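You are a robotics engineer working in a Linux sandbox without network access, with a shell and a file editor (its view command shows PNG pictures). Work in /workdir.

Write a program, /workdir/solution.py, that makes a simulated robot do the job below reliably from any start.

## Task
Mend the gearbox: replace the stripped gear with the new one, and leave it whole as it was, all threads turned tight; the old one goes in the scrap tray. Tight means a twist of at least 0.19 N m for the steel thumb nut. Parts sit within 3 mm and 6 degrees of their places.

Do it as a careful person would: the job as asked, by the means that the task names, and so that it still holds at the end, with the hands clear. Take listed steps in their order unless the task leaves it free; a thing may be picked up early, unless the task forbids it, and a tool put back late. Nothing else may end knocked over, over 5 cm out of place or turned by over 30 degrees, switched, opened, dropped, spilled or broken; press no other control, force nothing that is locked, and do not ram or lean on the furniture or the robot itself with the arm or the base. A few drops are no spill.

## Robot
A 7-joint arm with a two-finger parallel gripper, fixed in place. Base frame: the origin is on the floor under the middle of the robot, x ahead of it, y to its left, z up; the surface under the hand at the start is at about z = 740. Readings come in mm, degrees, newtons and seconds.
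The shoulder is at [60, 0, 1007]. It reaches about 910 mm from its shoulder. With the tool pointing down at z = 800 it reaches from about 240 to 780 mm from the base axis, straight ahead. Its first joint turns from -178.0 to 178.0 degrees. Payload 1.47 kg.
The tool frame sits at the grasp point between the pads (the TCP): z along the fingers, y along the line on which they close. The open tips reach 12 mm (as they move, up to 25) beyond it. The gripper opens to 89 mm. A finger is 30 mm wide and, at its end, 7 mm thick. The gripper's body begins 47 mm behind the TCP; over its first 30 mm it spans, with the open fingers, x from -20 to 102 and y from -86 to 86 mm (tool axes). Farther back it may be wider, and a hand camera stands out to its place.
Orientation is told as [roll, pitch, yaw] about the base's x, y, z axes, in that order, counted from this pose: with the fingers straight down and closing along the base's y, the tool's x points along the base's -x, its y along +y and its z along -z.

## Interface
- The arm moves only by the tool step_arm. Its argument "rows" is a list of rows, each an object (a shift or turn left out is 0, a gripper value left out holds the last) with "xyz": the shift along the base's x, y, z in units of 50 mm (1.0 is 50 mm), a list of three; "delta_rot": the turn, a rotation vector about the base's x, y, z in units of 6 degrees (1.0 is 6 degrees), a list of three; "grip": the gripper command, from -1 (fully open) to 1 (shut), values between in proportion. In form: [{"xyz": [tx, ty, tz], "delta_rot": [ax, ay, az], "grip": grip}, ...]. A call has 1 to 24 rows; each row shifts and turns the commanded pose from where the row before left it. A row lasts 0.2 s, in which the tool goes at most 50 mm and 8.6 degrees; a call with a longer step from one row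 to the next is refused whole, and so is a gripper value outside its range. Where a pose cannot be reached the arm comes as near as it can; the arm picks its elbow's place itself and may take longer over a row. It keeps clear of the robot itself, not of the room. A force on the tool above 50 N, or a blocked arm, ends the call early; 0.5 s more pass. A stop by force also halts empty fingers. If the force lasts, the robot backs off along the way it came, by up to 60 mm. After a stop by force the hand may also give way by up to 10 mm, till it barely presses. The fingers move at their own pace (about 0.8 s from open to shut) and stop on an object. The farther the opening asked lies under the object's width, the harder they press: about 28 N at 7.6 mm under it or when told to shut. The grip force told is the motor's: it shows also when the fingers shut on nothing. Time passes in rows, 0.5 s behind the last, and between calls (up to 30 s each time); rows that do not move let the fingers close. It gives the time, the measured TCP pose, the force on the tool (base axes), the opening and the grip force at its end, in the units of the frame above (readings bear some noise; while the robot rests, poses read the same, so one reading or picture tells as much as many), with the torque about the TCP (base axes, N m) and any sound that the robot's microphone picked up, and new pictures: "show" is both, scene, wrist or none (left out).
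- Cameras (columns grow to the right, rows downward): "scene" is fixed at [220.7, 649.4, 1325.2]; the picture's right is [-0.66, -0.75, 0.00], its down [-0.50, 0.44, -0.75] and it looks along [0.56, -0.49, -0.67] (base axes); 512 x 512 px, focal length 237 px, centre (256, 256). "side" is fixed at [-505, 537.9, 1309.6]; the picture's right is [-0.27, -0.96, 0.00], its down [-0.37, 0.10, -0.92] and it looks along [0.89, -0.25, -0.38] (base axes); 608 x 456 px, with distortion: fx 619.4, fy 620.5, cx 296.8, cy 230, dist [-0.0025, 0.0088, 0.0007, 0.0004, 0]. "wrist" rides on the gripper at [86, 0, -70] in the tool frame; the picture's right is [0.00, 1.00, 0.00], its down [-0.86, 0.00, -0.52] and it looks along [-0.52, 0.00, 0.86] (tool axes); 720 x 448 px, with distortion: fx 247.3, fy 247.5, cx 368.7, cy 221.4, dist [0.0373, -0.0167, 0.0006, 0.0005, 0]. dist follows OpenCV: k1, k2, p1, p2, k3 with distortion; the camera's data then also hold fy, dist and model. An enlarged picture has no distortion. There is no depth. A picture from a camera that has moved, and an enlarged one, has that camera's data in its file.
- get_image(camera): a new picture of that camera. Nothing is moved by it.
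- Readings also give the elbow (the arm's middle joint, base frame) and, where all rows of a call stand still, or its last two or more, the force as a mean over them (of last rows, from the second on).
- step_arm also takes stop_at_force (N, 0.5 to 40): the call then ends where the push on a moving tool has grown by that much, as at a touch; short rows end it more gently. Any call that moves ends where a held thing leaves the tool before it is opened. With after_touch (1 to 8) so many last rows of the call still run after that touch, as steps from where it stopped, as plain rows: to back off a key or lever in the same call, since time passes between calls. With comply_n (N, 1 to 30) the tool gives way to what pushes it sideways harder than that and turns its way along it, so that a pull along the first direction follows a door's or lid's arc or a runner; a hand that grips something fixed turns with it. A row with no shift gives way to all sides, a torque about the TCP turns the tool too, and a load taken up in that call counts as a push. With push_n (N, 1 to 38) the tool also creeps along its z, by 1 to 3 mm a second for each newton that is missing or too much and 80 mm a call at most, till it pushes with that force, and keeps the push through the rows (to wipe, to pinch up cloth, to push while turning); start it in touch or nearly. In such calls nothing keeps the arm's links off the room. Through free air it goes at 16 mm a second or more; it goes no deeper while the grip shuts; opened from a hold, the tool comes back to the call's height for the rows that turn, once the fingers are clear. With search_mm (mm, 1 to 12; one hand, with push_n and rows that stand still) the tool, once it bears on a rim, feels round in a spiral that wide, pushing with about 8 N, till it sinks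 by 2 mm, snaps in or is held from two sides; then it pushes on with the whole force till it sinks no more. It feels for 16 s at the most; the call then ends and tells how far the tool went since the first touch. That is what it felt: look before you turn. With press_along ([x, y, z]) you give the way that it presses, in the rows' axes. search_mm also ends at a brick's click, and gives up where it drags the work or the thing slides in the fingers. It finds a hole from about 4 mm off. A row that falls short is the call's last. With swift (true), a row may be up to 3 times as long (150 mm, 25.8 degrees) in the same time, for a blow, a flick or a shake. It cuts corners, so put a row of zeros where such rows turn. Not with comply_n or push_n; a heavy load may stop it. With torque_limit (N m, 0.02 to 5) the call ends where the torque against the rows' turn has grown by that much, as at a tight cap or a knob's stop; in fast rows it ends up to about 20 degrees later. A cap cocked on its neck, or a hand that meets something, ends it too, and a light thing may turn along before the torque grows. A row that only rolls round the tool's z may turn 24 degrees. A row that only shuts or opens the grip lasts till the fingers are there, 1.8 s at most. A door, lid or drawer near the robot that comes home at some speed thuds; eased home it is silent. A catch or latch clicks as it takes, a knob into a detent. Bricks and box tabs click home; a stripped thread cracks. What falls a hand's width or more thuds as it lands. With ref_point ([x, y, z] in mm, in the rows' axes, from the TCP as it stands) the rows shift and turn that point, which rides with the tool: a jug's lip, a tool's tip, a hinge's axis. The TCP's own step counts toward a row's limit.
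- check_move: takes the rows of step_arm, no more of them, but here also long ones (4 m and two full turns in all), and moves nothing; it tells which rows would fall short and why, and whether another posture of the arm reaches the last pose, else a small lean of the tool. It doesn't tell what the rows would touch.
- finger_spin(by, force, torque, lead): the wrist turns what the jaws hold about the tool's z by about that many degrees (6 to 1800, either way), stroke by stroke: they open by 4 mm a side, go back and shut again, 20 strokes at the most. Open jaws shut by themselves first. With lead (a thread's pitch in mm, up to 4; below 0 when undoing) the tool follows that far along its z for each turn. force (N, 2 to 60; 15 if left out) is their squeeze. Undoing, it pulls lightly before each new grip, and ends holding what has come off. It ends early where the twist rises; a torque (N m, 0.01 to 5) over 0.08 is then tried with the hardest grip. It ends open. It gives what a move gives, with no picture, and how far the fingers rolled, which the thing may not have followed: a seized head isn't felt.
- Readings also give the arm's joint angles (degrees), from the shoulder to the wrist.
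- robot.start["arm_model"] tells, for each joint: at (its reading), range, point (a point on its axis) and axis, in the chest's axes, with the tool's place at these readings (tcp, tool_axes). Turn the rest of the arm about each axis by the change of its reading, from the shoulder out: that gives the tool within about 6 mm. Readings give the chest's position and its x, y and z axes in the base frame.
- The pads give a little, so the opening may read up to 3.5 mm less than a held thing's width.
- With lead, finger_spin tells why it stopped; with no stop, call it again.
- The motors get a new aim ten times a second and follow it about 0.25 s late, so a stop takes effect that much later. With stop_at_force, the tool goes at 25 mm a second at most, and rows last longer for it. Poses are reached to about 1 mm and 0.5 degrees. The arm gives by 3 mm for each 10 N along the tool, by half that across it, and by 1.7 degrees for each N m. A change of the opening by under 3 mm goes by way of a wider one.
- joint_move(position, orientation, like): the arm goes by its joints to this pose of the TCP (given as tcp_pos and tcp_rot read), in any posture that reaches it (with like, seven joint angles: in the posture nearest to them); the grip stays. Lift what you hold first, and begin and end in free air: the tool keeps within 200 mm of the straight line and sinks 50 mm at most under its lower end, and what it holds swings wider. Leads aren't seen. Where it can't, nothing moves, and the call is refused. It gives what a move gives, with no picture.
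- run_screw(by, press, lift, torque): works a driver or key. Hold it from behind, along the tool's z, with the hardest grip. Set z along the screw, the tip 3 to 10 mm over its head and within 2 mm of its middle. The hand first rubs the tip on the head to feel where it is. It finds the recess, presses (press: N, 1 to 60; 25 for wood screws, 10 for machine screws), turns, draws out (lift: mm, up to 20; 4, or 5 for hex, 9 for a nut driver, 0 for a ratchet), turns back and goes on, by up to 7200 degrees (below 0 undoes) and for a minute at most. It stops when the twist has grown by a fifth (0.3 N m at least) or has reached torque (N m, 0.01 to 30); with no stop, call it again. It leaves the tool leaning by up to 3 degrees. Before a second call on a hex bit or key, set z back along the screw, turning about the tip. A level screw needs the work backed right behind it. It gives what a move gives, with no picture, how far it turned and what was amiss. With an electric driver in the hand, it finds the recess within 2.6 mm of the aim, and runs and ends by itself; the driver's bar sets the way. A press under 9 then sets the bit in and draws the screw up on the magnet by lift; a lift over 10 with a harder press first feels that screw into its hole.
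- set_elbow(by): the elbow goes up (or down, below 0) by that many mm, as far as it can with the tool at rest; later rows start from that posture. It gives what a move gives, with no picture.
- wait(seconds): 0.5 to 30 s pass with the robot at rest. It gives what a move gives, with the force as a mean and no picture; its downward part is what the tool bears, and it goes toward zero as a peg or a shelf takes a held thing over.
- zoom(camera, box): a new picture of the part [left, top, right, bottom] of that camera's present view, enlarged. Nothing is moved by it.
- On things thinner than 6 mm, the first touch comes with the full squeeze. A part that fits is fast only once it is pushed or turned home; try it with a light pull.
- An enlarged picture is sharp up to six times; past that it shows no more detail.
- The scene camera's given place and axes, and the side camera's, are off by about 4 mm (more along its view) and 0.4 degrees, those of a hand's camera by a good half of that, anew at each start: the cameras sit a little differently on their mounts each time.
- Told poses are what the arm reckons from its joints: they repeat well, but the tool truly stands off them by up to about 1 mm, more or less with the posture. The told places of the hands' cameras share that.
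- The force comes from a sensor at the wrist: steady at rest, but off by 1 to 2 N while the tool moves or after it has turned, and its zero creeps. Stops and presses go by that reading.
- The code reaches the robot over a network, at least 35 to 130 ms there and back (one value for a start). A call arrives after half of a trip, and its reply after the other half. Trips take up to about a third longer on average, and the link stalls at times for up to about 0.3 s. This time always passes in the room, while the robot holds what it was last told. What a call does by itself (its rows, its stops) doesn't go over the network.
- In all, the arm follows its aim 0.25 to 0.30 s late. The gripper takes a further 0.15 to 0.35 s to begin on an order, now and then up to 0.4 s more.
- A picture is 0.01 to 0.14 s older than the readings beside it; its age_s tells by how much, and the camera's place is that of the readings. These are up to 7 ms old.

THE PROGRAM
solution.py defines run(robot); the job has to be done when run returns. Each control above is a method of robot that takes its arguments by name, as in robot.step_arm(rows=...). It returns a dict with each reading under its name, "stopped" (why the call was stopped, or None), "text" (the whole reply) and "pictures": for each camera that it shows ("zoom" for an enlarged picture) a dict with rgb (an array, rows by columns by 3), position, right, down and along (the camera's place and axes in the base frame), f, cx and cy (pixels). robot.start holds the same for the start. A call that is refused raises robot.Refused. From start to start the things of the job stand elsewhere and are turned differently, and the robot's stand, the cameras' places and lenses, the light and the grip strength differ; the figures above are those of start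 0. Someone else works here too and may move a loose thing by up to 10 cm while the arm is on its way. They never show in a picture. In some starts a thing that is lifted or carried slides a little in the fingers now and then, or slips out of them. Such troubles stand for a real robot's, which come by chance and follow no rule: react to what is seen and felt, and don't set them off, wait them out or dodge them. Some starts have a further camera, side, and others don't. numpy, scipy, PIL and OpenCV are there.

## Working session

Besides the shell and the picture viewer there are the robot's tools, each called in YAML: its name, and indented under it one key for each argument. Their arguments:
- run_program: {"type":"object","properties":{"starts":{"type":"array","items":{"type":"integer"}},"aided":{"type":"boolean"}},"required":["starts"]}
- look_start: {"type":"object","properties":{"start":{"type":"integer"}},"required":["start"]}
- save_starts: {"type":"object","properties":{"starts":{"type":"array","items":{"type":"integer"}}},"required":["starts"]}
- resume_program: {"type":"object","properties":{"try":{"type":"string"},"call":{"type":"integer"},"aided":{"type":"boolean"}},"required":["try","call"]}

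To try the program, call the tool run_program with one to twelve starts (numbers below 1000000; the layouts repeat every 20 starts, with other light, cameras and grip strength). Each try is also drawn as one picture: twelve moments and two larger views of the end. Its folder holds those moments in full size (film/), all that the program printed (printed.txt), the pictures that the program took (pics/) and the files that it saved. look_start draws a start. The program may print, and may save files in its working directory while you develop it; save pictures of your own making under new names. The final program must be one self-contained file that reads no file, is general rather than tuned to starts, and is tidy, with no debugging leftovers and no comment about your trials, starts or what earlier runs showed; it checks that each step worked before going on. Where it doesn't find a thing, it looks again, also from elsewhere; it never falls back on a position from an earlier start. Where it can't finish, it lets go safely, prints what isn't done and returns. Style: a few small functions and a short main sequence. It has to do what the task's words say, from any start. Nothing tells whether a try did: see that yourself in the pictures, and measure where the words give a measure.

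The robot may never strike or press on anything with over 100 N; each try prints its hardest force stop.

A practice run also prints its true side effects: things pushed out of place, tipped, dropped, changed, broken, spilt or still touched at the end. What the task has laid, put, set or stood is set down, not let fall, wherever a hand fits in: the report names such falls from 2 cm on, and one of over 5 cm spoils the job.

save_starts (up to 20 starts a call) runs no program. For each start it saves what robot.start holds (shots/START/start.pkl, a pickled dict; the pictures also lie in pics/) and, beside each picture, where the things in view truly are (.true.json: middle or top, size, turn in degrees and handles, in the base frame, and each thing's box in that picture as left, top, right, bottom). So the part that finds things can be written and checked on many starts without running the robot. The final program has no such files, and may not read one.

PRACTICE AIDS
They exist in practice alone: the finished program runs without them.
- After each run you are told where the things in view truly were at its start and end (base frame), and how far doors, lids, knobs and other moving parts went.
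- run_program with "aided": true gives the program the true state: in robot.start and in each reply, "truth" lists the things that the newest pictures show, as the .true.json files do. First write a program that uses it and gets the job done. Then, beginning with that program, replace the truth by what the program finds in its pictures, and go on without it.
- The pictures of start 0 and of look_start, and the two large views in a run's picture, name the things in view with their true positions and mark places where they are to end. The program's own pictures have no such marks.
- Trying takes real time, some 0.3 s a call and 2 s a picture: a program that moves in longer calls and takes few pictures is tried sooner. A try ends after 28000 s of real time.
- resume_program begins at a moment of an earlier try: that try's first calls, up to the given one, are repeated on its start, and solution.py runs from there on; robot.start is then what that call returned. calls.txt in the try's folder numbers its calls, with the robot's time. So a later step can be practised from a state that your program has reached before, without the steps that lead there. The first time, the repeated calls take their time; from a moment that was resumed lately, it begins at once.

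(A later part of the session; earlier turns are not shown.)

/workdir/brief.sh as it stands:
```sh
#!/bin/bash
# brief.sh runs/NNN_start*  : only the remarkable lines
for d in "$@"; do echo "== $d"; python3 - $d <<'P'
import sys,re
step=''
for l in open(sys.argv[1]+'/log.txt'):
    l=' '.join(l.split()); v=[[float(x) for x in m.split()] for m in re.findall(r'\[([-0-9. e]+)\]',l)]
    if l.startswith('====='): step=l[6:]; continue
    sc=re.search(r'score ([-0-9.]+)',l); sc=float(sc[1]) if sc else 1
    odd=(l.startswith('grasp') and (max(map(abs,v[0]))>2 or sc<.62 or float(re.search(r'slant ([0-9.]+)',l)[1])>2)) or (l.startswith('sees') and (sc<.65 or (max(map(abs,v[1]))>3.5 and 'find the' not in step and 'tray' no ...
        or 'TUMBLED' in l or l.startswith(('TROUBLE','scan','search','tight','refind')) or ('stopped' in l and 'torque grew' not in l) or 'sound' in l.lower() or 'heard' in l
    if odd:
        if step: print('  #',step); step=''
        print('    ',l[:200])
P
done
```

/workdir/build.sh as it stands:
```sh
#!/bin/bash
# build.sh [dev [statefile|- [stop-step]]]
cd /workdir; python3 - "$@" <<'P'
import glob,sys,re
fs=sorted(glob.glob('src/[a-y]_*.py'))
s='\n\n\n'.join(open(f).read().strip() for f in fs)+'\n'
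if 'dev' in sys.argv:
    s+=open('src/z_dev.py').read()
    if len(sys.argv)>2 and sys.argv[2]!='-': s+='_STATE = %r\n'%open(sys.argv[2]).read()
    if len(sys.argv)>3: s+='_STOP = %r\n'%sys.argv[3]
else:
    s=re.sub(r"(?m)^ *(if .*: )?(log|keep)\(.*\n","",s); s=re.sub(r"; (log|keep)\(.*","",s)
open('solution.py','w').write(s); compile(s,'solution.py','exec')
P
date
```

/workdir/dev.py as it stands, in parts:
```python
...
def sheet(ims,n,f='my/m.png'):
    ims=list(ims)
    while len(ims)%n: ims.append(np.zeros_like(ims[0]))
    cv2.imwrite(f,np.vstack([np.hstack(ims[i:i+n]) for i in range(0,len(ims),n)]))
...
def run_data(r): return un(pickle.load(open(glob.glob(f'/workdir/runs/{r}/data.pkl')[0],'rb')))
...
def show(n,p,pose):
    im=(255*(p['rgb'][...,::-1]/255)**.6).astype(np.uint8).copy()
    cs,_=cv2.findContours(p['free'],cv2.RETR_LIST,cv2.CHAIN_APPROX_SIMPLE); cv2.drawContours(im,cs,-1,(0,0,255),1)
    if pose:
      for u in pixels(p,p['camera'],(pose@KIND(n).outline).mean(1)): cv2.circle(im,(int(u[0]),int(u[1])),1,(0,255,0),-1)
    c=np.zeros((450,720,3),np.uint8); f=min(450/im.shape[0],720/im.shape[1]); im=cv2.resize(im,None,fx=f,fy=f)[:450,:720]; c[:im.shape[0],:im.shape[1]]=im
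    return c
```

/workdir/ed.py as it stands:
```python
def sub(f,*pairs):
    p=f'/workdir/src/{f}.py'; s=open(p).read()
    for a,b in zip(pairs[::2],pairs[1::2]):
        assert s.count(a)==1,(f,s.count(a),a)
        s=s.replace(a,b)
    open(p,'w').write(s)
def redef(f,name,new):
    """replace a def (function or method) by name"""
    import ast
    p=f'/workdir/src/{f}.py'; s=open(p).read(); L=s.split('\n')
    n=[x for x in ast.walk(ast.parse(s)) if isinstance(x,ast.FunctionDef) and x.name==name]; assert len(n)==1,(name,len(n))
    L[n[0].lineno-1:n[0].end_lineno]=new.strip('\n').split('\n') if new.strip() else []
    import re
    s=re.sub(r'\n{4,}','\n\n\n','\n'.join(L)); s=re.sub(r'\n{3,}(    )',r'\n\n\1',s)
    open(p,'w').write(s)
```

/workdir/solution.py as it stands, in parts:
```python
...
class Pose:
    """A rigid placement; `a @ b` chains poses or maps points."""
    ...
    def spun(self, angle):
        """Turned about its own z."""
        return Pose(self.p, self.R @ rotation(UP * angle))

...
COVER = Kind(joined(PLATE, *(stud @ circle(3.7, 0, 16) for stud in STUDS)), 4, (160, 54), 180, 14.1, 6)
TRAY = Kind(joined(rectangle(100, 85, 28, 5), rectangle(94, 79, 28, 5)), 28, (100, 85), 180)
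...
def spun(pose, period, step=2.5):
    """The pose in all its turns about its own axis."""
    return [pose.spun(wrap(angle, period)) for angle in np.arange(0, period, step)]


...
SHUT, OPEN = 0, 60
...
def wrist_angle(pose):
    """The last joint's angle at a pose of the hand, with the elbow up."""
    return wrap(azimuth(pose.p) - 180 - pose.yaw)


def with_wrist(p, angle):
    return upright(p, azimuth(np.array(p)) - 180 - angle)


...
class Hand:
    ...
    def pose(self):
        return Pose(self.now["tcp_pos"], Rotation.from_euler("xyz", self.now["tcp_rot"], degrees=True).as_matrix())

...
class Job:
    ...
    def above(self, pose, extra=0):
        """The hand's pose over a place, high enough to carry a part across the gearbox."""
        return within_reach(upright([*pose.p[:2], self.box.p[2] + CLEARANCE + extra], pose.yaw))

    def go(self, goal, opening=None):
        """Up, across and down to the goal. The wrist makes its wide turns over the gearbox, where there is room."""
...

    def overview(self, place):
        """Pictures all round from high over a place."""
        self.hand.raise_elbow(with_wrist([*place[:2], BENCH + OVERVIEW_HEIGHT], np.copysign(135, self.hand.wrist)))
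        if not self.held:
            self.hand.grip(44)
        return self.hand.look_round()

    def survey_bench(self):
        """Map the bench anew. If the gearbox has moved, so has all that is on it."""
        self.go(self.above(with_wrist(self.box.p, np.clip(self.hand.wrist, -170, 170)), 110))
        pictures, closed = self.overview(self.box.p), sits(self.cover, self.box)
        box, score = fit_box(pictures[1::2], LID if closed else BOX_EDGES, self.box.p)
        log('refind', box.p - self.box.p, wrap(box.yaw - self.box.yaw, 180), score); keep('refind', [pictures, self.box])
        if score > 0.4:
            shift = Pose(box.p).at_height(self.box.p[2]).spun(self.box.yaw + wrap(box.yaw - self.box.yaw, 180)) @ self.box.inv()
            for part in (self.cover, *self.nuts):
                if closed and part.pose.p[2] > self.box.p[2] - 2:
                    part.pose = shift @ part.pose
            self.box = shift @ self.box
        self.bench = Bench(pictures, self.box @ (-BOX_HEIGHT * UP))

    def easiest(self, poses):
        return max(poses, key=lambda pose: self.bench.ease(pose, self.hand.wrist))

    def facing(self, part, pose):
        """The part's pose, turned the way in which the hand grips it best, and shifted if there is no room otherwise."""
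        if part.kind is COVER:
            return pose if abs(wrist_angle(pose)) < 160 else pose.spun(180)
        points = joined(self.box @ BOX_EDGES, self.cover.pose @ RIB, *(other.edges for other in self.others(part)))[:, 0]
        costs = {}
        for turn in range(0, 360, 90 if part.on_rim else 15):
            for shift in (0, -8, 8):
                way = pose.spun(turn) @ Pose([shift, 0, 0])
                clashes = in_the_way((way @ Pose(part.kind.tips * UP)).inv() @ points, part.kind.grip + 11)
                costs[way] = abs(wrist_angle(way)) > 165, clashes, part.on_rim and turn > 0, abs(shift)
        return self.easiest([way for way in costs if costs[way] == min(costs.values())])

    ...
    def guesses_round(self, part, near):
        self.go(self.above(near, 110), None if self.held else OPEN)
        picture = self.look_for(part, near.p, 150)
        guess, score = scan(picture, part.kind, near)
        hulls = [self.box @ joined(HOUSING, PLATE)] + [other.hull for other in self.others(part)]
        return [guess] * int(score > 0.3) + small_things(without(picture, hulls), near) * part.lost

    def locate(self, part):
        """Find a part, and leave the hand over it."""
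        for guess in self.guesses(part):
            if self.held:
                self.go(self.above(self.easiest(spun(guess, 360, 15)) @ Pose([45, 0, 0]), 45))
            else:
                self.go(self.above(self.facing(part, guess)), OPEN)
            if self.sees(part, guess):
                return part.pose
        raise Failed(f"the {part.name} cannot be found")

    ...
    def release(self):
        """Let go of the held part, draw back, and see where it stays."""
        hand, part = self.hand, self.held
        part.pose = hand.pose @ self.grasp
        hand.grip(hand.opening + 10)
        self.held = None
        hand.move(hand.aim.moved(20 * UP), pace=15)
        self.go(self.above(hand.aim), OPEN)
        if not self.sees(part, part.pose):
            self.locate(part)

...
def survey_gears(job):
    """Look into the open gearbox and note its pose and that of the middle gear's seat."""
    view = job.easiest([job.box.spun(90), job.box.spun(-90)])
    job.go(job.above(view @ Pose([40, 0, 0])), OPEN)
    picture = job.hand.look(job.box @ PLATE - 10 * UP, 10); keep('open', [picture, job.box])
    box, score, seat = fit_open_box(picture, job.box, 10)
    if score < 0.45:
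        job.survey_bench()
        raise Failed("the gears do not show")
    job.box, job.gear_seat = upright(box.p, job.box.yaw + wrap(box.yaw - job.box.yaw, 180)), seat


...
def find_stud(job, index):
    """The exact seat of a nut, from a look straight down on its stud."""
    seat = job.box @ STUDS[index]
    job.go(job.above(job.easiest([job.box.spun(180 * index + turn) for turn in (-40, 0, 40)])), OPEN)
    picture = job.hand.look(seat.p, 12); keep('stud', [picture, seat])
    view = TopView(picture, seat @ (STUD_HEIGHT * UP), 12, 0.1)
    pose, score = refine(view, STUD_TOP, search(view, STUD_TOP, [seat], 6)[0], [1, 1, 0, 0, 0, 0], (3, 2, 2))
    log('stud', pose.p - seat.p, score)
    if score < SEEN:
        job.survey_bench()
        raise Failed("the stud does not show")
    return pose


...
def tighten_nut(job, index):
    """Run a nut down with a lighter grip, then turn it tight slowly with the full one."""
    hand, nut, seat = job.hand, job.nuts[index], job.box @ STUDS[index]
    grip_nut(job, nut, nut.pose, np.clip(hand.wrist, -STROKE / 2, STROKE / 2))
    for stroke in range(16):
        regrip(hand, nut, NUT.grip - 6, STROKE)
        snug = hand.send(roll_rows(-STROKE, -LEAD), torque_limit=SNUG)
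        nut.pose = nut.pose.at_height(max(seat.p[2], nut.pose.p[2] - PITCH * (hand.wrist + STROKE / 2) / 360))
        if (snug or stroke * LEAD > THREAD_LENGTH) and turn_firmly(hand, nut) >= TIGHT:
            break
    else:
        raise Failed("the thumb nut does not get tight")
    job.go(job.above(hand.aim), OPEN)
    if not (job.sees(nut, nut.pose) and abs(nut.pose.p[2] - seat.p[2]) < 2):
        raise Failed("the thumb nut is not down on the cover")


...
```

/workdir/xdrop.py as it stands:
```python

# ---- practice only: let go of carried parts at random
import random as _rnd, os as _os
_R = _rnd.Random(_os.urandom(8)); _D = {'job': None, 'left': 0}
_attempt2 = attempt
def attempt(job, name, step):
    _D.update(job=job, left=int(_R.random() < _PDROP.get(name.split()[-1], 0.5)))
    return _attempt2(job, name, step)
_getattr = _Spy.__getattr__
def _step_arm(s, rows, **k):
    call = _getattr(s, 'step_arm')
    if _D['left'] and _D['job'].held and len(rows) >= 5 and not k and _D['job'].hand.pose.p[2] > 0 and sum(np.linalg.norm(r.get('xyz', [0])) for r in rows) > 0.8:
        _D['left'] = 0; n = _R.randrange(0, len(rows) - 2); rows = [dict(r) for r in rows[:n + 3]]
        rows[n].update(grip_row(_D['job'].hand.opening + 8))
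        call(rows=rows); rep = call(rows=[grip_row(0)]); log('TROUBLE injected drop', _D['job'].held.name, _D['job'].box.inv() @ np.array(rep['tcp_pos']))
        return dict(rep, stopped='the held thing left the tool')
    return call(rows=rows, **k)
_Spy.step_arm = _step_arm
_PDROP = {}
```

run_program:
  starts: [0,3,5,6,9,11,15,26]

```text
start 0: the program crashed; ended at 27 s after 22 calls; force stops 0; side effects: none; picture: runs/017_start0/film.png
truly, at the start (base frame, mm): gearbox housing middle [564.0, 287.0, 784.0], turned -35.0 degrees; large gear middle [588.0, 263.0, 796.0], turned -35.0 degrees; new gear middle [734.0, 144.0, 759.0], turned 57.0 degrees; gear cover middle [561.0, 282.0, 815.0], turned -35.0 degrees; steel thumb nut middle [504.0, 322.0, 817.0], turned -35.0 degrees; steel thumb nut middle [617.0, 242.0, 817.0], turned -35.0 degrees; scrap top [426.0, 409.0, 755.0], turned 98.0 degrees; scrap tray middle [426.0, 409.0, 765.0], turned 98.0 degrees; brown work mat middle [527.0, 286.0, 745.0], turned -45.0 degrees
truly, at the end (base frame, mm): gearbox housing middle [564.0, 287.0, 784.0], turned -35.0 degrees; large gear middle [588.0, 263.0, 796.0], turned -35.0 degrees; new gear middle [734.0, 144.0, 759.0], turned 57.0 degrees; gear cover middle [561.0, 282.0, 815.0], turned -35.0 degrees; steel thumb nut middle [504.0, 322.0, 817.0], turned -35.0 degrees; steel thumb nut middle [617.0, 242.0, 817.0], turned -35.0 degrees; scrap top [426.0, 409.0, 755.0], turned 98.0 degrees; folded blue t-shirt middle [988.0, 100.0, 771.0], turned -44.0 degrees; brown work mat middle [527.0, 286.0, 745.0], turned -45.0 degrees; folded blue t-shirt middle [991.0, 110.0, 750.0], turned -46.0 degrees; gearbox leaflet middle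 [807.0, 469.0, 873.0], turned -34.0 degrees; scrap tray middle [426.0, 409.0, 765.0], turned 98.0 degrees
Traceback (most recent call last):
  File "solution.py", line 1421, in run
    _run(spy)
    ~~~~^^^^^
  File "solution.py", line 1362, in run
    if attempt(job, name, step):
       ~~~~~~~^^^^^^^^^^^^^^^^^
  File "solution.py", line 1431, in attempt
    return _attempt2(job, name, step)
  File "solution.py", line 1408, in attempt
    return _attempt(job, name, step)
  File "solution.py", line 1340, in attempt
    step(job)
    ~~~~^^^^^
  File "solution.py", line 1323, in <lambda>
    ("find the scrap tray", lambda job: job.locate(job.tray)),
                                        ~~~~~~~~~~^^^^^^^^^^
  File "solution.py", line 940, in locate
    self.go(self.above(self.facing(part, guess)), OPEN)
                       ~~~~~~~~~~~^^^^^^^^^^^^^
  File "solution.py", line 888, in facing
    clashes = in_the_way((way @ Pose(part.kind.tips * UP)).inv() @ points, part.kind.grip + 11)
                                     ~~~~~~~~~~~~~~~^~~~
TypeError: unsupported operand type(s) for *: 'NoneType' and 'float'

start 3: the program crashed; ended at 27 s after 22 calls; force stops 0; side effects: none; picture: runs/017_start3/film.png
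truly, at the start (base frame, mm): gearbox housing middle [447.0, 269.0, 784.0], turned -73.0 degrees; brass pinion middle [429.0, 310.0, 796.0], turned -73.0 degrees; large gear middle [451.0, 236.0, 796.0], turned -73.0 degrees; new gear middle [530.0, 138.0, 759.0], turned 15.0 degrees; gear cover middle [442.0, 267.0, 815.0], turned -73.0 degrees; steel thumb nut middle [422.0, 334.0, 817.0], turned -73.0 degrees; steel thumb nut middle [462.0, 201.0, 817.0], turned -73.0 degrees; stripped gear middle [439.0, 279.0, 796.0], turned -73.0 degrees; scrap top [351.0, 432.0, 755.0], turned -46.0 degrees; scrap tray middle [351.0, 432.0, 765.0], turned -46.0 degrees; brown work mat middle [453.0, 246.0, 745.0], turned -46.0 degrees
truly, at the end (base frame, mm): gearbox housing middle [447.0, 269.0, 784.0], turned -73.0 degrees; brass pinion middle [429.0, 310.0, 796.0], turned -73.0 degrees; large gear middle [451.0, 236.0, 796.0], turned -73.0 degrees; new gear middle [530.0, 138.0, 759.0], turned 15.0 degrees; gear cover middle [442.0, 267.0, 815.0], turned -73.0 degrees; steel thumb nut middle [422.0, 334.0, 817.0], turned -73.0 degrees; steel thumb nut middle [462.0, 201.0, 817.0], turned -73.0 degrees; stripped gear middle [439.0, 279.0, 796.0], turned -73.0 degrees; scrap top [351.0, 432.0, 755.0], turned -46.0 degrees; brown work mat middle [453.0, 246.0, 745.0], turned -46.0 degrees; gearbox leaflet middle [684.0, 448.0, 873.0], turned -62.0 degrees; scrap tray middle [351.0, 432.0, 765.0], turned -46.0 degrees; folded blue t-shirt middle [953.0, 65.0, 771.0], turned -44.0 degrees; folded blue t-shirt middle [956.0, 74.0, 750.0], turned -46.0 degrees
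Traceback (most recent call last):
  File "solution.py", line 1421, in run
    _run(spy)
    ~~~~^^^^^
  File "solution.py", line 1362, in run
    if attempt(job, name, step):
       ~~~~~~~^^^^^^^^^^^^^^^^^
  File "solution.py", line 1431, in attempt
    return _attempt2(job, name, step)
  File "solution.py", line 1408, in attempt
    return _attempt(job, name, step)
  File "solution.py", line 1340, in attempt
    step(job)
    ~~~~^^^^^
  File "solution.py", line 1323, in <lambda>
    ("find the scrap tray", lambda job: job.locate(job.tray)),
                                        ~~~~~~~~~~^^^^^^^^^^
  File "solution.py", line 940, in locate
    self.go(self.above(self.facing(part, guess)), OPEN)
                       ~~~~~~~~~~~^^^^^^^^^^^^^
  File "solution.py", line 888, in facing
    clashes = in_the_way((way @ Pose(part.kind.tips * UP)).inv() @ points, part.kind.grip + 11)
                                     ~~~~~~~~~~~~~~~^~~~
TypeError: unsupported operand type(s) for *: 'NoneType' and 'float'

start 5: the program crashed; ended at 28 s after 22 calls; force stops 0; side effects: none; picture: runs/017_start5/film.png
truly, at the start (base frame, mm): gearbox housing middle [412.0, 373.0, 784.0], turned -50.0 degrees; brass pinion middle [379.0, 403.0, 796.0], turned -50.0 degrees; large gear middle [429.0, 344.0, 796.0], turned -50.0 degrees; new gear middle [590.0, 308.0, 759.0], turned -11.0 degrees; gear cover middle [408.0, 370.0, 815.0], turned -50.0 degrees; steel thumb nut middle [363.0, 422.0, 817.0], turned -50.0 degrees; steel thumb nut middle [452.0, 317.0, 817.0], turned -50.0 degrees; stripped gear middle [401.0, 379.0, 796.0], turned -50.0 degrees; scrap top [430.0, 549.0, 755.0], turned -8.0 degrees
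truly, at the end (base frame, mm): gearbox housing middle [412.0, 373.0, 784.0], turned -50.0 degrees; brass pinion middle [379.0, 403.0, 796.0], turned -50.0 degrees; large gear middle [429.0, 344.0, 796.0], turned -50.0 degrees; new gear middle [590.0, 308.0, 759.0], turned -11.0 degrees; gear cover middle [408.0, 370.0, 815.0], turned -50.0 degrees; steel thumb nut middle [363.0, 422.0, 817.0], turned -50.0 degrees; steel thumb nut middle [452.0, 317.0, 817.0], turned -50.0 degrees; stripped gear middle [401.0, 379.0, 796.0], turned -50.0 degrees; scrap top [430.0, 549.0, 755.0], turned -8.0 degrees; brown work mat middle [449.0, 393.0, 745.0], turned -37.0 degrees; scrap tray middle [430.0, 549.0, 765.0], turned -8.0 degrees; folded blue t-shirt middle [882.0, 206.0, 771.0], turned -44.0 degrees; folded blue t-shirt middle [885.0, 216.0, 750.0], turned -46.0 degrees; gearbox leaflet middle [641.0, 639.0, 873.0], turned -34.0 degrees
Traceback (most recent call last):
  File "solution.py", line 1421, in run
    _run(spy)
    ~~~~^^^^^
  File "solution.py", line 1362, in run
    if attempt(job, name, step):
       ~~~~~~~^^^^^^^^^^^^^^^^^
  File "solution.py", line 1431, in attempt
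    return _attempt2(job, name, step)
  File "solution.py", line 1408, in attempt
    return _attempt(job, name, step)
  File "solution.py", line 1340, in attempt
    step(job)
    ~~~~^^^^^
  File "solution.py", line 1323, in <lambda>
    ("find the scrap tray", lambda job: job.locate(job.tray)),
                                        ~~~~~~~~~~^^^^^^^^^^
  File "solution.py", line 940, in locate
    self.go(self.above(self.facing(part, guess)), OPEN)
                       ~~~~~~~~~~~^^^^^^^^^^^^^
  File "solution.py", line 888, in facing
    clashes = in_the_way((way @ Pose(part.kind.tips * UP)).inv() @ points, part.kind.grip + 11)
                                     ~~~~~~~~~~~~~~~^~~~
TypeError: unsupported operand type(s) for *: 'NoneType' and 'float'

start 6: the program crashed; ended at 28 s after 22 calls; force stops 0; side effects: none; picture: runs/017_start6/film.png
truly, at the start (base frame, mm): gearbox housing middle [473.0, 355.0, 784.0], turned -102.0 degrees; brass pinion middle [476.0, 399.0, 796.0], turned -102.0 degrees; large gear middle [460.0, 324.0, 796.0], turned -102.0 degrees; new gear middle [564.0, 531.0, 748.0], turned 42.0 degrees; gear cover middle [467.0, 356.0, 815.0], turned -102.0 degrees; steel thumb nut middle [481.0, 423.0, 817.0], turned -102.0 degrees; steel thumb nut middle [453.0, 288.0, 817.0], turned -102.0 degrees; stripped gear middle [471.0, 367.0, 796.0], turned -102.0 degrees; scrap top [406.0, 528.0, 755.0], turned 102.0 degrees; scrap tray middle [406.0, 528.0, 765.0], turned 102.0 degrees; brown work mat middle [459.0, 377.0, 745.0], turned -48.0 degrees
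truly, at the end (base frame, mm): gearbox housing middle [473.0, 355.0, 784.0], turned -102.0 degrees; brass pinion middle [476.0, 399.0, 796.0], turned -102.0 degrees; large gear middle [460.0, 324.0, 796.0], turned -102.0 degrees; new gear middle [564.0, 531.0, 748.0], turned 42.0 degrees; gear cover middle [467.0, 356.0, 815.0], turned -102.0 degrees; steel thumb nut middle [481.0, 423.0, 817.0], turned -102.0 degrees; steel thumb nut middle [453.0, 288.0, 817.0], turned -102.0 degrees; stripped gear middle [471.0, 367.0, 796.0], turned -102.0 degrees; scrap top [406.0, 528.0, 755.0], turned 102.0 degrees; gearbox leaflet middle [677.0, 672.0, 873.0], turned -56.0 degrees; scrap tray middle [406.0, 528.0, 765.0], turned 102.0 degrees; brown work mat middle [459.0, 377.0, 745.0], turned -48.0 degrees; red t-shirt middle [312.0, 873.0, 779.0], its own corners (two of the hem, then the upper outer ends) [[373.0, 848.0, 745.0], [304.0, 851.0, 745.0], [245.0, 957.0, 745.0], [323.0, 918.0, 745.0]], the middle of its top edge [314.0, 897.0, 823.0], 17% lying open
Traceback (most recent call last):
  File "solution.py", line 1421, in run
    _run(spy)
    ~~~~^^^^^
  File "solution.py", line 1362, in run
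    if attempt(job, name, step):
       ~~~~~~~^^^^^^^^^^^^^^^^^
  File "solution.py", line 1431, in attempt
    return _attempt2(job, name, step)
  File "solution.py", line 1408, in attempt
    return _attempt(job, name, step)
  File "solution.py", line 1340, in attempt
    step(job)
    ~~~~^^^^^
  File "solution.py", line 1323, in <lambda>
    ("find the scrap tray", lambda job: job.locate(job.tray)),
                                        ~~~~~~~~~~^^^^^^^^^^
  File "solution.py", line 940, in locate
    self.go(self.above(self.facing(part, guess)), OPEN)
                       ~~~~~~~~~~~^^^^^^^^^^^^^
  File "solution.py", line 888, in facing
    clashes = in_the_way((way @ Pose(part.kind.tips * UP)).inv() @ points, part.kind.grip + 11)
                                     ~~~~~~~~~~~~~~~^~~~
TypeError: unsupported operand type(s) for *: 'NoneType' and 'float'

start 9: the program crashed; ended at 26 s after 22 calls; force stops 0; side effects: none; picture: runs/017_start9/film.png
truly, at the start (base frame, mm): gearbox housing middle [382.0, -31.0, 784.0], turned -81.0 degrees; brass pinion middle [369.0, 12.0, 796.0], turned -81.0 degrees; large gear middle [381.0, -64.0, 796.0], turned -81.0 degrees; new gear middle [490.0, -102.0, 759.0], turned 175.0 degrees; gear cover middle [376.0, -32.0, 815.0], turned -81.0 degrees; steel thumb nut middle [365.0, 37.0, 817.0], turned -81.0 degrees; steel thumb nut middle [387.0, -100.0, 817.0], turned -81.0 degrees; stripped gear middle [375.0, -20.0, 796.0], turned -81.0 degrees; scrap top [444.0, 145.0, 755.0], turned -84.0 degrees; brown work mat middle [411.0, -65.0, 745.0], turned -84.0 degrees; scrap tray middle [444.0, 145.0, 765.0], turned -84.0 degrees; gearbox leaflet middle [741.0, 3.0, 873.0], turned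 -103.0 degrees
truly, at the end (base frame, mm): gearbox housing middle [382.0, -31.0, 784.0], turned -81.0 degrees; brass pinion middle [369.0, 12.0, 796.0], turned -81.0 degrees; large gear middle [381.0, -64.0, 796.0], turned -81.0 degrees; new gear middle [490.0, -102.0, 759.0], turned 175.0 degrees; gear cover middle [376.0, -32.0, 815.0], turned -81.0 degrees; steel thumb nut middle [365.0, 37.0, 817.0], turned -81.0 degrees; steel thumb nut middle [387.0, -100.0, 817.0], turned -81.0 degrees; stripped gear middle [375.0, -20.0, 796.0], turned -81.0 degrees; scrap top [444.0, 145.0, 755.0], turned -84.0 degrees; brown work mat middle [411.0, -65.0, 745.0], turned -84.0 degrees; gearbox leaflet middle [741.0, 3.0, 873.0], turned -103.0 degrees; scrap tray middle [444.0, 145.0, 765.0], turned -84.0 degrees
Traceback (most recent call last):
  File "solution.py", line 1421, in run
    _run(spy)
    ~~~~^^^^^
  File "solution.py", line 1362, in run
    if attempt(job, name, step):
       ~~~~~~~^^^^^^^^^^^^^^^^^
  File "solution.py", line 1431, in attempt
    return _attempt2(job, name, step)
  File "solution.py", line 1408, in attempt
    return _attempt(job, name, step)
  File "solution.py", line 1340, in attempt
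    step(job)
    ~~~~^^^^^
  File "solution.py", line 1323, in <lambda>
    ("find the scrap tray", lambda job: job.locate(job.tray)),
                                        ~~~~~~~~~~^^^^^^^^^^
  File "solution.py", line 940, in locate
    self.go(self.above(self.facing(part, guess)), OPEN)
                       ~~~~~~~~~~~^^^^^^^^^^^^^
  File "solution.py", line 888, in facing
    clashes = in_the_way((way @ Pose(part.kind.tips * UP)).inv() @ points, part.kind.grip + 11)
                                     ~~~~~~~~~~~~~~~^~~~
TypeError: unsupported operand type(s) for *: 'NoneType' and 'float'

start 11: the program crashed; ended at 28 s after 22 calls; force stops 0; side effects: none; picture: runs/017_start11/film.png
truly, at the start (base frame, mm): gearbox housing middle [460.0, 298.0, 784.0], turned -43.0 degrees; brass pinion middle [424.0, 323.0, 796.0], turned -43.0 degrees; large gear middle [480.0, 271.0, 796.0], turned -43.0 degrees; new gear middle [618.0, 293.0, 759.0], turned 55.0 degrees; gear cover middle [456.0, 293.0, 815.0], turned -43.0 degrees; steel thumb nut middle [406.0, 340.0, 817.0], turned -43.0 degrees; steel thumb nut middle [507.0, 246.0, 817.0], turned -43.0 degrees; stripped gear middle [449.0, 302.0, 796.0], turned -43.0 degrees; scrap top [356.0, 457.0, 755.0], turned -43.0 degrees; brown work mat middle [468.0, 276.0, 745.0], turned -43.0 degrees; scrap tray middle [356.0, 457.0, 765.0], turned -43.0 degrees
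truly, at the end (base frame, mm): gearbox housing middle [460.0, 298.0, 784.0], turned -43.0 degrees; brass pinion middle [424.0, 323.0, 796.0], turned -43.0 degrees; large gear middle [480.0, 271.0, 796.0], turned -43.0 degrees; new gear middle [618.0, 293.0, 759.0], turned 55.0 degrees; gear cover middle [456.0, 293.0, 815.0], turned -43.0 degrees; steel thumb nut middle [406.0, 340.0, 817.0], turned -43.0 degrees; steel thumb nut middle [507.0, 246.0, 817.0], turned -43.0 degrees; stripped gear middle [449.0, 302.0, 796.0], turned -43.0 degrees; scrap top [356.0, 457.0, 755.0], turned -43.0 degrees; brown work mat middle [468.0, 276.0, 745.0], turned -43.0 degrees; gearbox leaflet middle [638.0, 574.0, 873.0], turned -60.0 degrees; scrap tray middle [356.0, 457.0, 765.0], turned -43.0 degrees; folded blue t-shirt middle [917.0, 100.0, 771.0], turned -44.0 degrees; folded blue t-shirt middle [920.0, 110.0, 750.0], turned -46.0 degrees
Traceback (most recent call last):
  File "solution.py", line 1421, in run
    _run(spy)
    ~~~~^^^^^
  File "solution.py", line 1362, in run
    if attempt(job, name, step):
       ~~~~~~~^^^^^^^^^^^^^^^^^
  File "solution.py", line 1431, in attempt
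    return _attempt2(job, name, step)
  File "solution.py", line 1408, in attempt
    return _attempt(job, name, step)
  File "solution.py", line 1340, in attempt
    step(job)
    ~~~~^^^^^
  File "solution.py", line 1323, in <lambda>
    ("find the scrap tray", lambda job: job.locate(job.tray)),
                                        ~~~~~~~~~~^^^^^^^^^^
  File "solution.py", line 940, in locate
    self.go(self.above(self.facing(part, guess)), OPEN)
                       ~~~~~~~~~~~^^^^^^^^^^^^^
  File "solution.py", line 888, in facing
    clashes = in_the_way((way @ Pose(part.kind.tips * UP)).inv() @ points, part.kind.grip + 11)
                                     ~~~~~~~~~~~~~~~^~~~
TypeError: unsupported operand type(s) for *: 'NoneType' and 'float'

start 15: the program crashed; ended at 26 s after 22 calls; force stops 0; side effects: none; picture: runs/017_start15/film.png
truly, at the start (base frame, mm): gearbox housing middle [461.0, 283.0, 784.0], turned -41.0 degrees; brass pinion middle [424.0, 307.0, 796.0], turned -41.0 degrees; large gear middle [482.0, 257.0, 796.0], turned -41.0 degrees; new gear middle [569.0, 184.0, 759.0], turned -145.0 degrees; gear cover middle [458.0, 278.0, 815.0], turned -41.0 degrees; steel thumb nut middle [406.0, 324.0, 817.0], turned -41.0 degrees; steel thumb nut middle [510.0, 233.0, 817.0], turned -41.0 degrees; stripped gear middle [450.0, 287.0, 796.0], turned -41.0 degrees; scrap top [330.0, 400.0, 755.0], turned -147.0 degrees; scrap tray middle [330.0, 400.0, 765.0], turned -147.0 degrees; brown work mat middle [452.0, 299.0, 745.0], turned -36.0 degrees; red t-shirt middle [276.0, 766.0, 779.0], its own corners (two of the hem, then the upper outer ends) [[337.0, 742.0, 745.0], [268.0, 745.0, 745.0], [209.0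, 851.0, 745.0], [288.0, 812.0, 745.0]], the middle of its top edge [278.0, 791.0, 823.0], 17% lying open; white basket middle [255.0, 771.0, 770.0], turned -45.0 degrees
truly, at the end (base frame, mm): gearbox housing middle [461.0, 283.0, 784.0], turned -41.0 degrees; brass pinion middle [424.0, 307.0, 796.0], turned -41.0 degrees; large gear middle [482.0, 257.0, 796.0], turned -41.0 degrees; new gear middle [569.0, 184.0, 759.0], turned -145.0 degrees; gear cover middle [458.0, 278.0, 815.0], turned -41.0 degrees; steel thumb nut middle [406.0, 324.0, 817.0], turned -41.0 degrees; steel thumb nut middle [510.0, 233.0, 817.0], turned -41.0 degrees; stripped gear middle [450.0, 287.0, 796.0], turned -41.0 degrees; scrap top [330.0, 400.0, 755.0], turned -147.0 degrees; brown work mat middle [452.0, 299.0, 745.0], turned -36.0 degrees; scrap tray middle [330.0, 400.0, 765.0], turned -147.0 degrees; folded blue t-shirt middle [917.0, 100.0, 771.0], turned -44.0 degrees; folded blue t-shirt middle [920.0, 110.0, 750.0], turned -46.0 degrees; gearbox leaflet middle [681.0, 559.0, 873.0], turned -57.0 degrees
Traceback (most recent call last):
  File "solution.py", line 1421, in run
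    _run(spy)
    ~~~~^^^^^
  File "solution.py", line 1362, in run
    if attempt(job, name, step):
       ~~~~~~~^^^^^^^^^^^^^^^^^
  File "solution.py", line 1431, in attempt
    return _attempt2(job, name, step)
  File "solution.py", line 1408, in attempt
    return _attempt(job, name, step)
  File "solution.py", line 1340, in attempt
    step(job)
    ~~~~^^^^^
  File "solution.py", line 1323, in <lambda>
    ("find the scrap tray", lambda job: job.locate(job.tray)),
                                        ~~~~~~~~~~^^^^^^^^^^
  File "solution.py", line 940, in locate
    self.go(self.above(self.facing(part, guess)), OPEN)
                       ~~~~~~~~~~~^^^^^^^^^^^^^
  File "solution.py", line 888, in facing
    clashes = in_the_way((way @ Pose(part.kind.tips * UP)).inv() @ points, part.kind.grip + 11)
                                     ~~~~~~~~~~~~~~~^~~~
TypeError: unsupported operand type(s) for *: 'NoneType' and 'float'

start 26: the program crashed; ended at 28 s after 22 calls; force stops 0; side effects: none; picture: runs/017_start26/film.png
truly, at the start (base frame, mm): gearbox housing middle [473.0, 355.0, 784.0], turned -102.0 degrees; brass pinion middle [476.0, 399.0, 796.0], turned -102.0 degrees; large gear middle [460.0, 324.0, 796.0], turned -102.0 degrees; new gear middle [564.0, 531.0, 748.0], turned 42.0 degrees; gear cover middle [467.0, 356.0, 815.0], turned -102.0 degrees; steel thumb nut middle [481.0, 423.0, 817.0], turned -102.0 degrees; steel thumb nut middle [453.0, 288.0, 817.0], turned -102.0 degrees; stripped gear middle [471.0, 367.0, 796.0], turned -102.0 degrees; scrap top [406.0, 528.0, 755.0], turned 102.0 degrees; brown work mat middle [459.0, 377.0, 745.0], turned -48.0 degrees; scrap tray middle [406.0, 528.0, 765.0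], turned 102.0 degrees
truly, at the end (base frame, mm): gearbox housing middle [473.0, 355.0, 784.0], turned -102.0 degrees; brass pinion middle [476.0, 399.0, 796.0], turned -102.0 degrees; large gear middle [460.0, 324.0, 796.0], turned -102.0 degrees; new gear middle [564.0, 531.0, 748.0], turned 42.0 degrees; gear cover middle [467.0, 356.0, 815.0], turned -102.0 degrees; steel thumb nut middle [481.0, 423.0, 817.0], turned -102.0 degrees; steel thumb nut middle [453.0, 288.0, 817.0], turned -102.0 degrees; stripped gear middle [471.0, 367.0, 796.0], turned -102.0 degrees; scrap top [406.0, 528.0, 755.0], turned 102.0 degrees; gearbox leaflet middle [677.0, 672.0, 873.0], turned -56.0 degrees; scrap tray middle [406.0, 528.0, 765.0], turned 102.0 degrees; brown work mat middle [459.0, 377.0, 745.0], turned -48.0 degrees; red t-shirt middle [312.0, 873.0, 779.0], its own corners (two of the hem, then the upper outer ends) [[373.0, 848.0, 745.0], [304.0, 851.0, 745.0], [245.0, 957.0, 745.0], [323.0, 918.0, 745.0]], the middle of its top edge [314.0, 897.0, 823.0], 17% lying open
Traceback (most recent call last):
  File "solution.py", line 1421, in run
    _run(spy)
    ~~~~^^^^^
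  File "solution.py", line 1362, in run
    if attempt(job, name, step):
       ~~~~~~~^^^^^^^^^^^^^^^^^
  File "solution.py", line 1431, in attempt
    return _attempt2(job, name, step)
  File "solution.py", line 1408, in attempt
    return _attempt(job, name, step)
  File "solution.py", line 1340, in attempt
    step(job)
    ~~~~^^^^^
  File "solution.py", line 1323, in <lambda>
    ("find the scrap tray", lambda job: job.locate(job.tray)),
                                        ~~~~~~~~~~^^^^^^^^^^
  File "solution.py", line 940, in locate
    self.go(self.above(self.facing(part, guess)), OPEN)
                       ~~~~~~~~~~~^^^^^^^^^^^^^
  File "solution.py", line 888, in facing
    clashes = in_the_way((way @ Pose(part.kind.tips * UP)).inv() @ points, part.kind.grip + 11)
                                     ~~~~~~~~~~~~~~~^~~~
TypeError: unsupported operand type(s) for *: 'NoneType' and 'float'
```

```bash
cd /workdir && python3 - <<'E'
from ed import *
sub('f_job','''            if self.held:
                self.go(self.above(self.easiest(spun(guess, 360, 15)) @ Pose([45, 0, 0]), 45))
            else:
                self.go(self.above(self.facing(part, guess)), OPEN)
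''','''            self.hover(self.facing(part, guess))
''','''        if part.kind is COVER:
            return pose if abs(wrist_angle(pose)) < 160 else pose.spun(180)
''','''        if part.kind is TRAY:
            return self.easiest(spun(pose, 360, 15)) @ Pose([35, 0, 0])
        if part.kind is COVER:
            return pose if abs(wrist_angle(pose)) < 160 else pose.spun(180)
''','''"""The part's pose, turned the way in which the hand grips it best, and shifted if there is no room otherwise."""''','''"""The part's pose, turned and shifted so that the hand can best see it and get at it."""''',
'''        self.go(self.above(near, 110), None if self.held else OPEN)
''','''        self.hover(near, 110)
''','''        self.go(self.above(hand.aim), OPEN)
''','''        self.hover(hand.aim)
''','''        self.go(self.above(with_wrist(self.box.p, np.clip(self.hand.wrist, -170, 170)), 110))
''','''        self.hover(with_wrist(self.box.p, np.clip(self.hand.wrist, -170, 170)), 110)
''','''    def overview(self, place):''','''    def hover(self, pose, extra=0):
        """Go to look down on a place, with the fingers out of the view unless they hold something."""
        self.go(self.above(pose, extra), None if self.held else OPEN)

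    def overview(self, place):''')
sub('g_steps','job.go(job.above(view @ Pose([40, 0, 0])), OPEN)','job.hover(view @ Pose([40, 0, 0]))',
'job.go(job.above(job.easiest([job.box.spun(180 * index + turn) for turn in (-40, 0, 40)])), OPEN)','job.hover(job.easiest([job.box.spun(180 * index + turn) for turn in (-40, 0, 40)]))',
'job.go(job.above(hand.aim), OPEN)','job.hover(hand.aim)')
E
./build.sh dev && cat xdrop.py >> solution.py && echo "_PDROP = {'nut': 0.35, 'tray': 0.3, 'gear': 0.6, 'cover': 0.35}" >> solution.py
```

```text
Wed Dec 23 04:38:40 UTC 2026
```

run_program:
  starts: [9,26]

```text
start 9: the program ran to its end; ended at 320 s after 140 calls; force stops 0; side effects: none; picture: runs/018_start9/film.png
truly, at the start (base frame, mm): gearbox housing middle [382.0, -31.0, 784.0], turned -81.0 degrees; brass pinion middle [369.0, 12.0, 796.0], turned -81.0 degrees; large gear middle [381.0, -64.0, 796.0], turned -81.0 degrees; new gear middle [490.0, -102.0, 759.0], turned 175.0 degrees; gear cover middle [376.0, -32.0, 815.0], turned -81.0 degrees; steel thumb nut middle [365.0, 37.0, 817.0], turned -81.0 degrees; steel thumb nut middle [387.0, -100.0, 817.0], turned -81.0 degrees; stripped gear middle [375.0, -20.0, 796.0], turned -81.0 degrees; scrap top [444.0, 145.0, 755.0], turned -84.0 degrees; brown work mat middle [411.0, -65.0, 745.0], turned -84.0 degrees; scrap tray middle [444.0, 145.0, 765.0], turned -84.0 degrees; gearbox leaflet middle [741.0, 3.0, 873.0], turned -103.0 degrees
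truly, at the end (base frame, mm): gearbox housing middle [382.0, -31.0, 784.0], turned -81.0 degrees; brass pinion middle [369.0, 12.0, 796.0], turned -81.0 degrees; large gear middle [381.0, -64.0, 796.0], turned -81.0 degrees; new gear middle [490.0, -102.0, 759.0], turned 175.0 degrees; gear cover middle [444.0, -243.0, 760.0], turned -131.0 degrees; steel thumb nut middle [337.0, 119.0, 758.0], turned 20.0 degrees; steel thumb nut middle [418.0, -170.0, 758.0], turned 40.0 degrees; stripped gear middle [481.0, -25.0, 759.0], turned -62.0 degrees; scrap top [444.0, 145.0, 755.0], turned -84.0 degrees; brown work mat middle [411.0, -65.0, 745.0], turned -84.0 degrees; scrap tray middle [444.0, 145.0, 765.0], turned -84.0 degrees; gearbox leaflet middle [741.0, 3.0, 873.0], turned -103.0 degrees
lay the stripped gear in the scrap tray: the tray's floor is not where it shows
lay the stripped gear in the scrap tray: the tray's floor is not where it shows
lay the stripped gear in the scrap tray: the tray's floor is not where it shows
lay the stripped gear in the scrap tray: the tray's floor is not where it shows
lay the stripped gear in the scrap tray: the tray's floor is not where it shows
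Not done: lay the stripped gear in the scrap tray; fit the new gear; fit the cover; start the first nut; tighten the first nut; start the second nut; tighten the second nut

start 26: the program ran to its end; ended at 598 s after 327 calls; force stops 0; side effects: none; picture: runs/018_start26/film.png
truly, at the start (base frame, mm): gearbox housing middle [473.0, 355.0, 784.0], turned -102.0 degrees; brass pinion middle [476.0, 399.0, 796.0], turned -102.0 degrees; large gear middle [460.0, 324.0, 796.0], turned -102.0 degrees; new gear middle [564.0, 531.0, 748.0], turned 42.0 degrees; gear cover middle [467.0, 356.0, 815.0], turned -102.0 degrees; steel thumb nut middle [481.0, 423.0, 817.0], turned -102.0 degrees; steel thumb nut middle [453.0, 288.0, 817.0], turned -102.0 degrees; stripped gear middle [471.0, 367.0, 796.0], turned -102.0 degrees; scrap top [406.0, 528.0, 755.0], turned 102.0 degrees; brown work mat middle [459.0, 377.0, 745.0], turned -48.0 degrees; scrap tray middle [406.0, 528.0, 765.0], turned 102.0 degrees
truly, at the end (base frame, mm): gearbox housing middle [473.0, 353.0, 784.0], turned -103.0 degrees; brass pinion middle [477.0, 398.0, 796.0], turned -103.0 degrees; large gear middle [460.0, 323.0, 796.0], turned -103.0 degrees; new gear middle [470.0, 366.0, 796.0], turned -85.0 degrees; gear cover middle [467.0, 355.0, 815.0], turned -103.0 degrees; steel thumb nut middle [483.0, 422.0, 817.0], turned 106.0 degrees; steel thumb nut middle [451.0, 288.0, 817.0], turned -113.0 degrees; stripped gear middle [406.0, 525.0, 763.0], turned -102.0 degrees; scrap top [406.0, 528.0, 755.0], turned 102.0 degrees; brown work mat middle [459.0, 377.0, 745.0], turned -48.0 degrees; scrap tray middle [406.0, 528.0, 765.0], turned 102.0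 degrees
fit the cover: the cover does not go on
The gearbox is mended.
```

```bash
cd /workdir && ./brief.sh runs/018_*; sed -n '/== lay the str/,$p' runs/018_start9/log.txt | cut -c1-150 | sed -n 10,22p;  sed -n '/== fit the cover/,/== start/p' runs/018_start26/log.txt | cut -c1-250 | head -24; cat > t26.py <<'E'
exec(open('dev.py').read())
ims=[]
for s in (9,26):
    for n,p,g,r,pose,sc in [x for x in run_data(f'018_start{s}')['sees'] if 'tray' in x[0]][:2]: ims.append(cv2.resize(show(n,p,pose),(560,350)))
sheet(ims,2)
E
python3 t26.py
```

```text
== runs/018_start26
  # fit the new gear after call 114
     grasp new gear [ 0.51 0.29 -0.45] slant 0.06 score 0.58
  # fit the cover after call 144
     TROUBLE the cover does not go on
     grasp cover [ 0.19 0.11 -6.6 ] slant 0.22 score 0.91
     grasp cover [-0. -0.96 -5.63] slant 0.36 score 0.85
  # tighten the first nut after call 196
     tight 0.23 peak 0.28 steps 27 idle -0.01
  # tighten the second nut after call 268
     tight 0.23 peak 0.25 steps 27 idle -0.01
== runs/018_start9
  # lay the stripped gear in the scrap tray after call 96
     sees scrap tray [444.42 151.88 734.13] [ 1.89 6.96 -15.87] tilt 10.79 score 0.68
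     TROUBLE the tray's floor is not where it shows
     sees scrap tray [436.55 151.3 733.89] [-7.87 -0.58 -0.24] tilt 11.17 score 0.68
     TROUBLE the tray's floor is not where it shows
     sees scrap tray [438.72 151.55 733.57] [ 2.18 0.24 -0.32] tilt 11.37 score 0.66
     TROUBLE the tray's floor is not where it shows
     sees scrap tray [439.67 144.19 718.12] [ 0.95 -7.36 -15.45] tilt 7.69 score 0.67
     TROUBLE the tray's floor is not where it shows
     sees scrap tray [439.56 144.74 718.45] [-0.11 0.55 0.33] tilt 8.7 score 0.59
     TROUBLE the tray's floor is not where it shows
105 t226 446.6 110.1 870.3 | 0.3 0.1 -83.8 F 0.1 0.0 -0.3 Mz -0.01 w 12.8 28 q7 -86
    sees scrap tray [444.42 151.88 734.13] [  1.89   6.96 -15.87] tilt 10.79 score 0.68 
107 t239 445.2 143.1 808.1 | 0.3 0.1 -83.8 F 0.2 0.1 0.0 Mz -0.01 w 12.8 28 q7 -69
    grasp stripped gear [ 0.18  0.32 -0.13] slant 0.11 score 0.79
      -> [ -8.09  -0.02 -34.28] -5.14
109 t242 445.5 142.8 788.1 | 0.3 0.1 -83.8 F 0.0 0.2 0.3 Mz 0.0 w 12.8 28 q7 -63 stop_a=4 TOUCH
    lower [ 0.18 -0.32 15.76]
    TROUBLE the tray's floor is not where it shows
110 t244 447.6 117.8 871.0 | 0.0 -0.1 -84.4 F 0.0 0.0 -0.2 Mz 0.0 w 12.8 28 q7 -84
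    sees scrap tray [436.55 151.3  733.89] [-7.87 -0.58 -0.24] tilt 11.17 score 0.68 
112 t246 437.3 142.8 807.6 | 0.1 -0.1 -84.3 F -0.1 0.3 0.0 Mz 0.01 w 12.8 28 q7 -68
    grasp stripped gear [ 0.09  0.13 -0.07] slant 0.02 score 0.76
      -> [ -8.04   0.11 -34.28] -5.13
    ===== fit the cover after call 144
145 t288 427.1 363.9 871.6 | 0.0 0.0 167.8 F 0.4 0.2 0.0 Mz -0.01 w 60.5 0 q7 60
    phases [8.93 9.09] 0.81 [0.23 0.04 0.  ] 0.06
147 t292 617.4 289.7 871.2 | -0.2 -0.1 -51.9 F -0.2 0.3 -0.6 Mz 0.0 w 60.5 0 q7 -91
    sees cover [617.48 289.91 750.95] [0.03 0.05 0.25] tilt 0.06 score 0.93 
149 t294 616.8 290.1 803.1 | -0.2 -0.1 -51.9 F -0.7 0.1 -0.2 Mz 0.0 w 25.2 0 q7 -90
150 t297 617.5 289.4 781.3 | -0.2 -0.1 -51.9 F -0.1 0.2 -0.1 Mz 0.0 w 25.2 0 q7 -90 stop_a=5
151 t299 617.5 289.5 781.3 | -0.1 -0.1 -51.9 F -0.1 0.2 -0.2 Mz -0.01 w 14.0 20 q7 -90
152 t301 617.6 290.1 801.6 | -0.1 -0.1 -51.9 F 0.4 -0.1 -0.4 Mz -0.01 w 14.0 20 q7 -90 stop_a=10
153 t305 481.0 424.5 865.0 | -0.1 0.0 -102.1 F 0.6 0.0 -0.6 Mz -0.02 w 14.0 20 q7 -24
    grasp cover [-0.17 -0.37 -0.92] slant 0.14 score 0.88
      -> [ -0.51   0.08 -30.6 ] -0.12
155 t307 466.3 355.3 850.9 | -0.2 -0.3 -102.1 F 0.5 0.3 -0.2 Mz -0.01 w 14.0 20 q7 -29
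156 t310 466.9 356.0 842.7 | -0.1 0.0 -102.1 F 0.3 0.3 0.7 Mz 0.0 w 14.0 20 q7 -29 stop_a=4 TOUCH
    lower [-0.02  0.56  6.4 ]
    TROUBLE the cover does not go on
    place [617.24 290.05 750.7 ] 49.08
157 t313 616.9 288.9 817.3 | 0.1 -0.5 -52.1 F 0.3 0.0 -0.3 Mz 0.0 w 14.0 20 q7 -90
    grasp cover [ 0.19  0.11 -6.6 ] slant 0.22 score 0.91
      -> [ -0.33   0.2  -37.2 ] 0.05
159 t315 617.4 288.9 793.3 | 0.1 -0.5 -52.1 F -0.4 0.4 0.0 Mz 0.01 w 14.0 20 q7 -89 stop_a=4
160 t317 617.6 288.7 787.6 | 0.1 -0.4 -52.1 F 0.0 -0.3 0.4 Mz -0.02 w 14.0 20 q7 -89 stop_a=4 TOUCH
    lower [ 0.22 -0.95 -0.3 ]
161 t319 617.3 288.9 787.4 | 0.1 -0.4 -52.1 F -0.1 -0.4 -0.2 Mz 0.0 w 24.0 0 q7 -89
```

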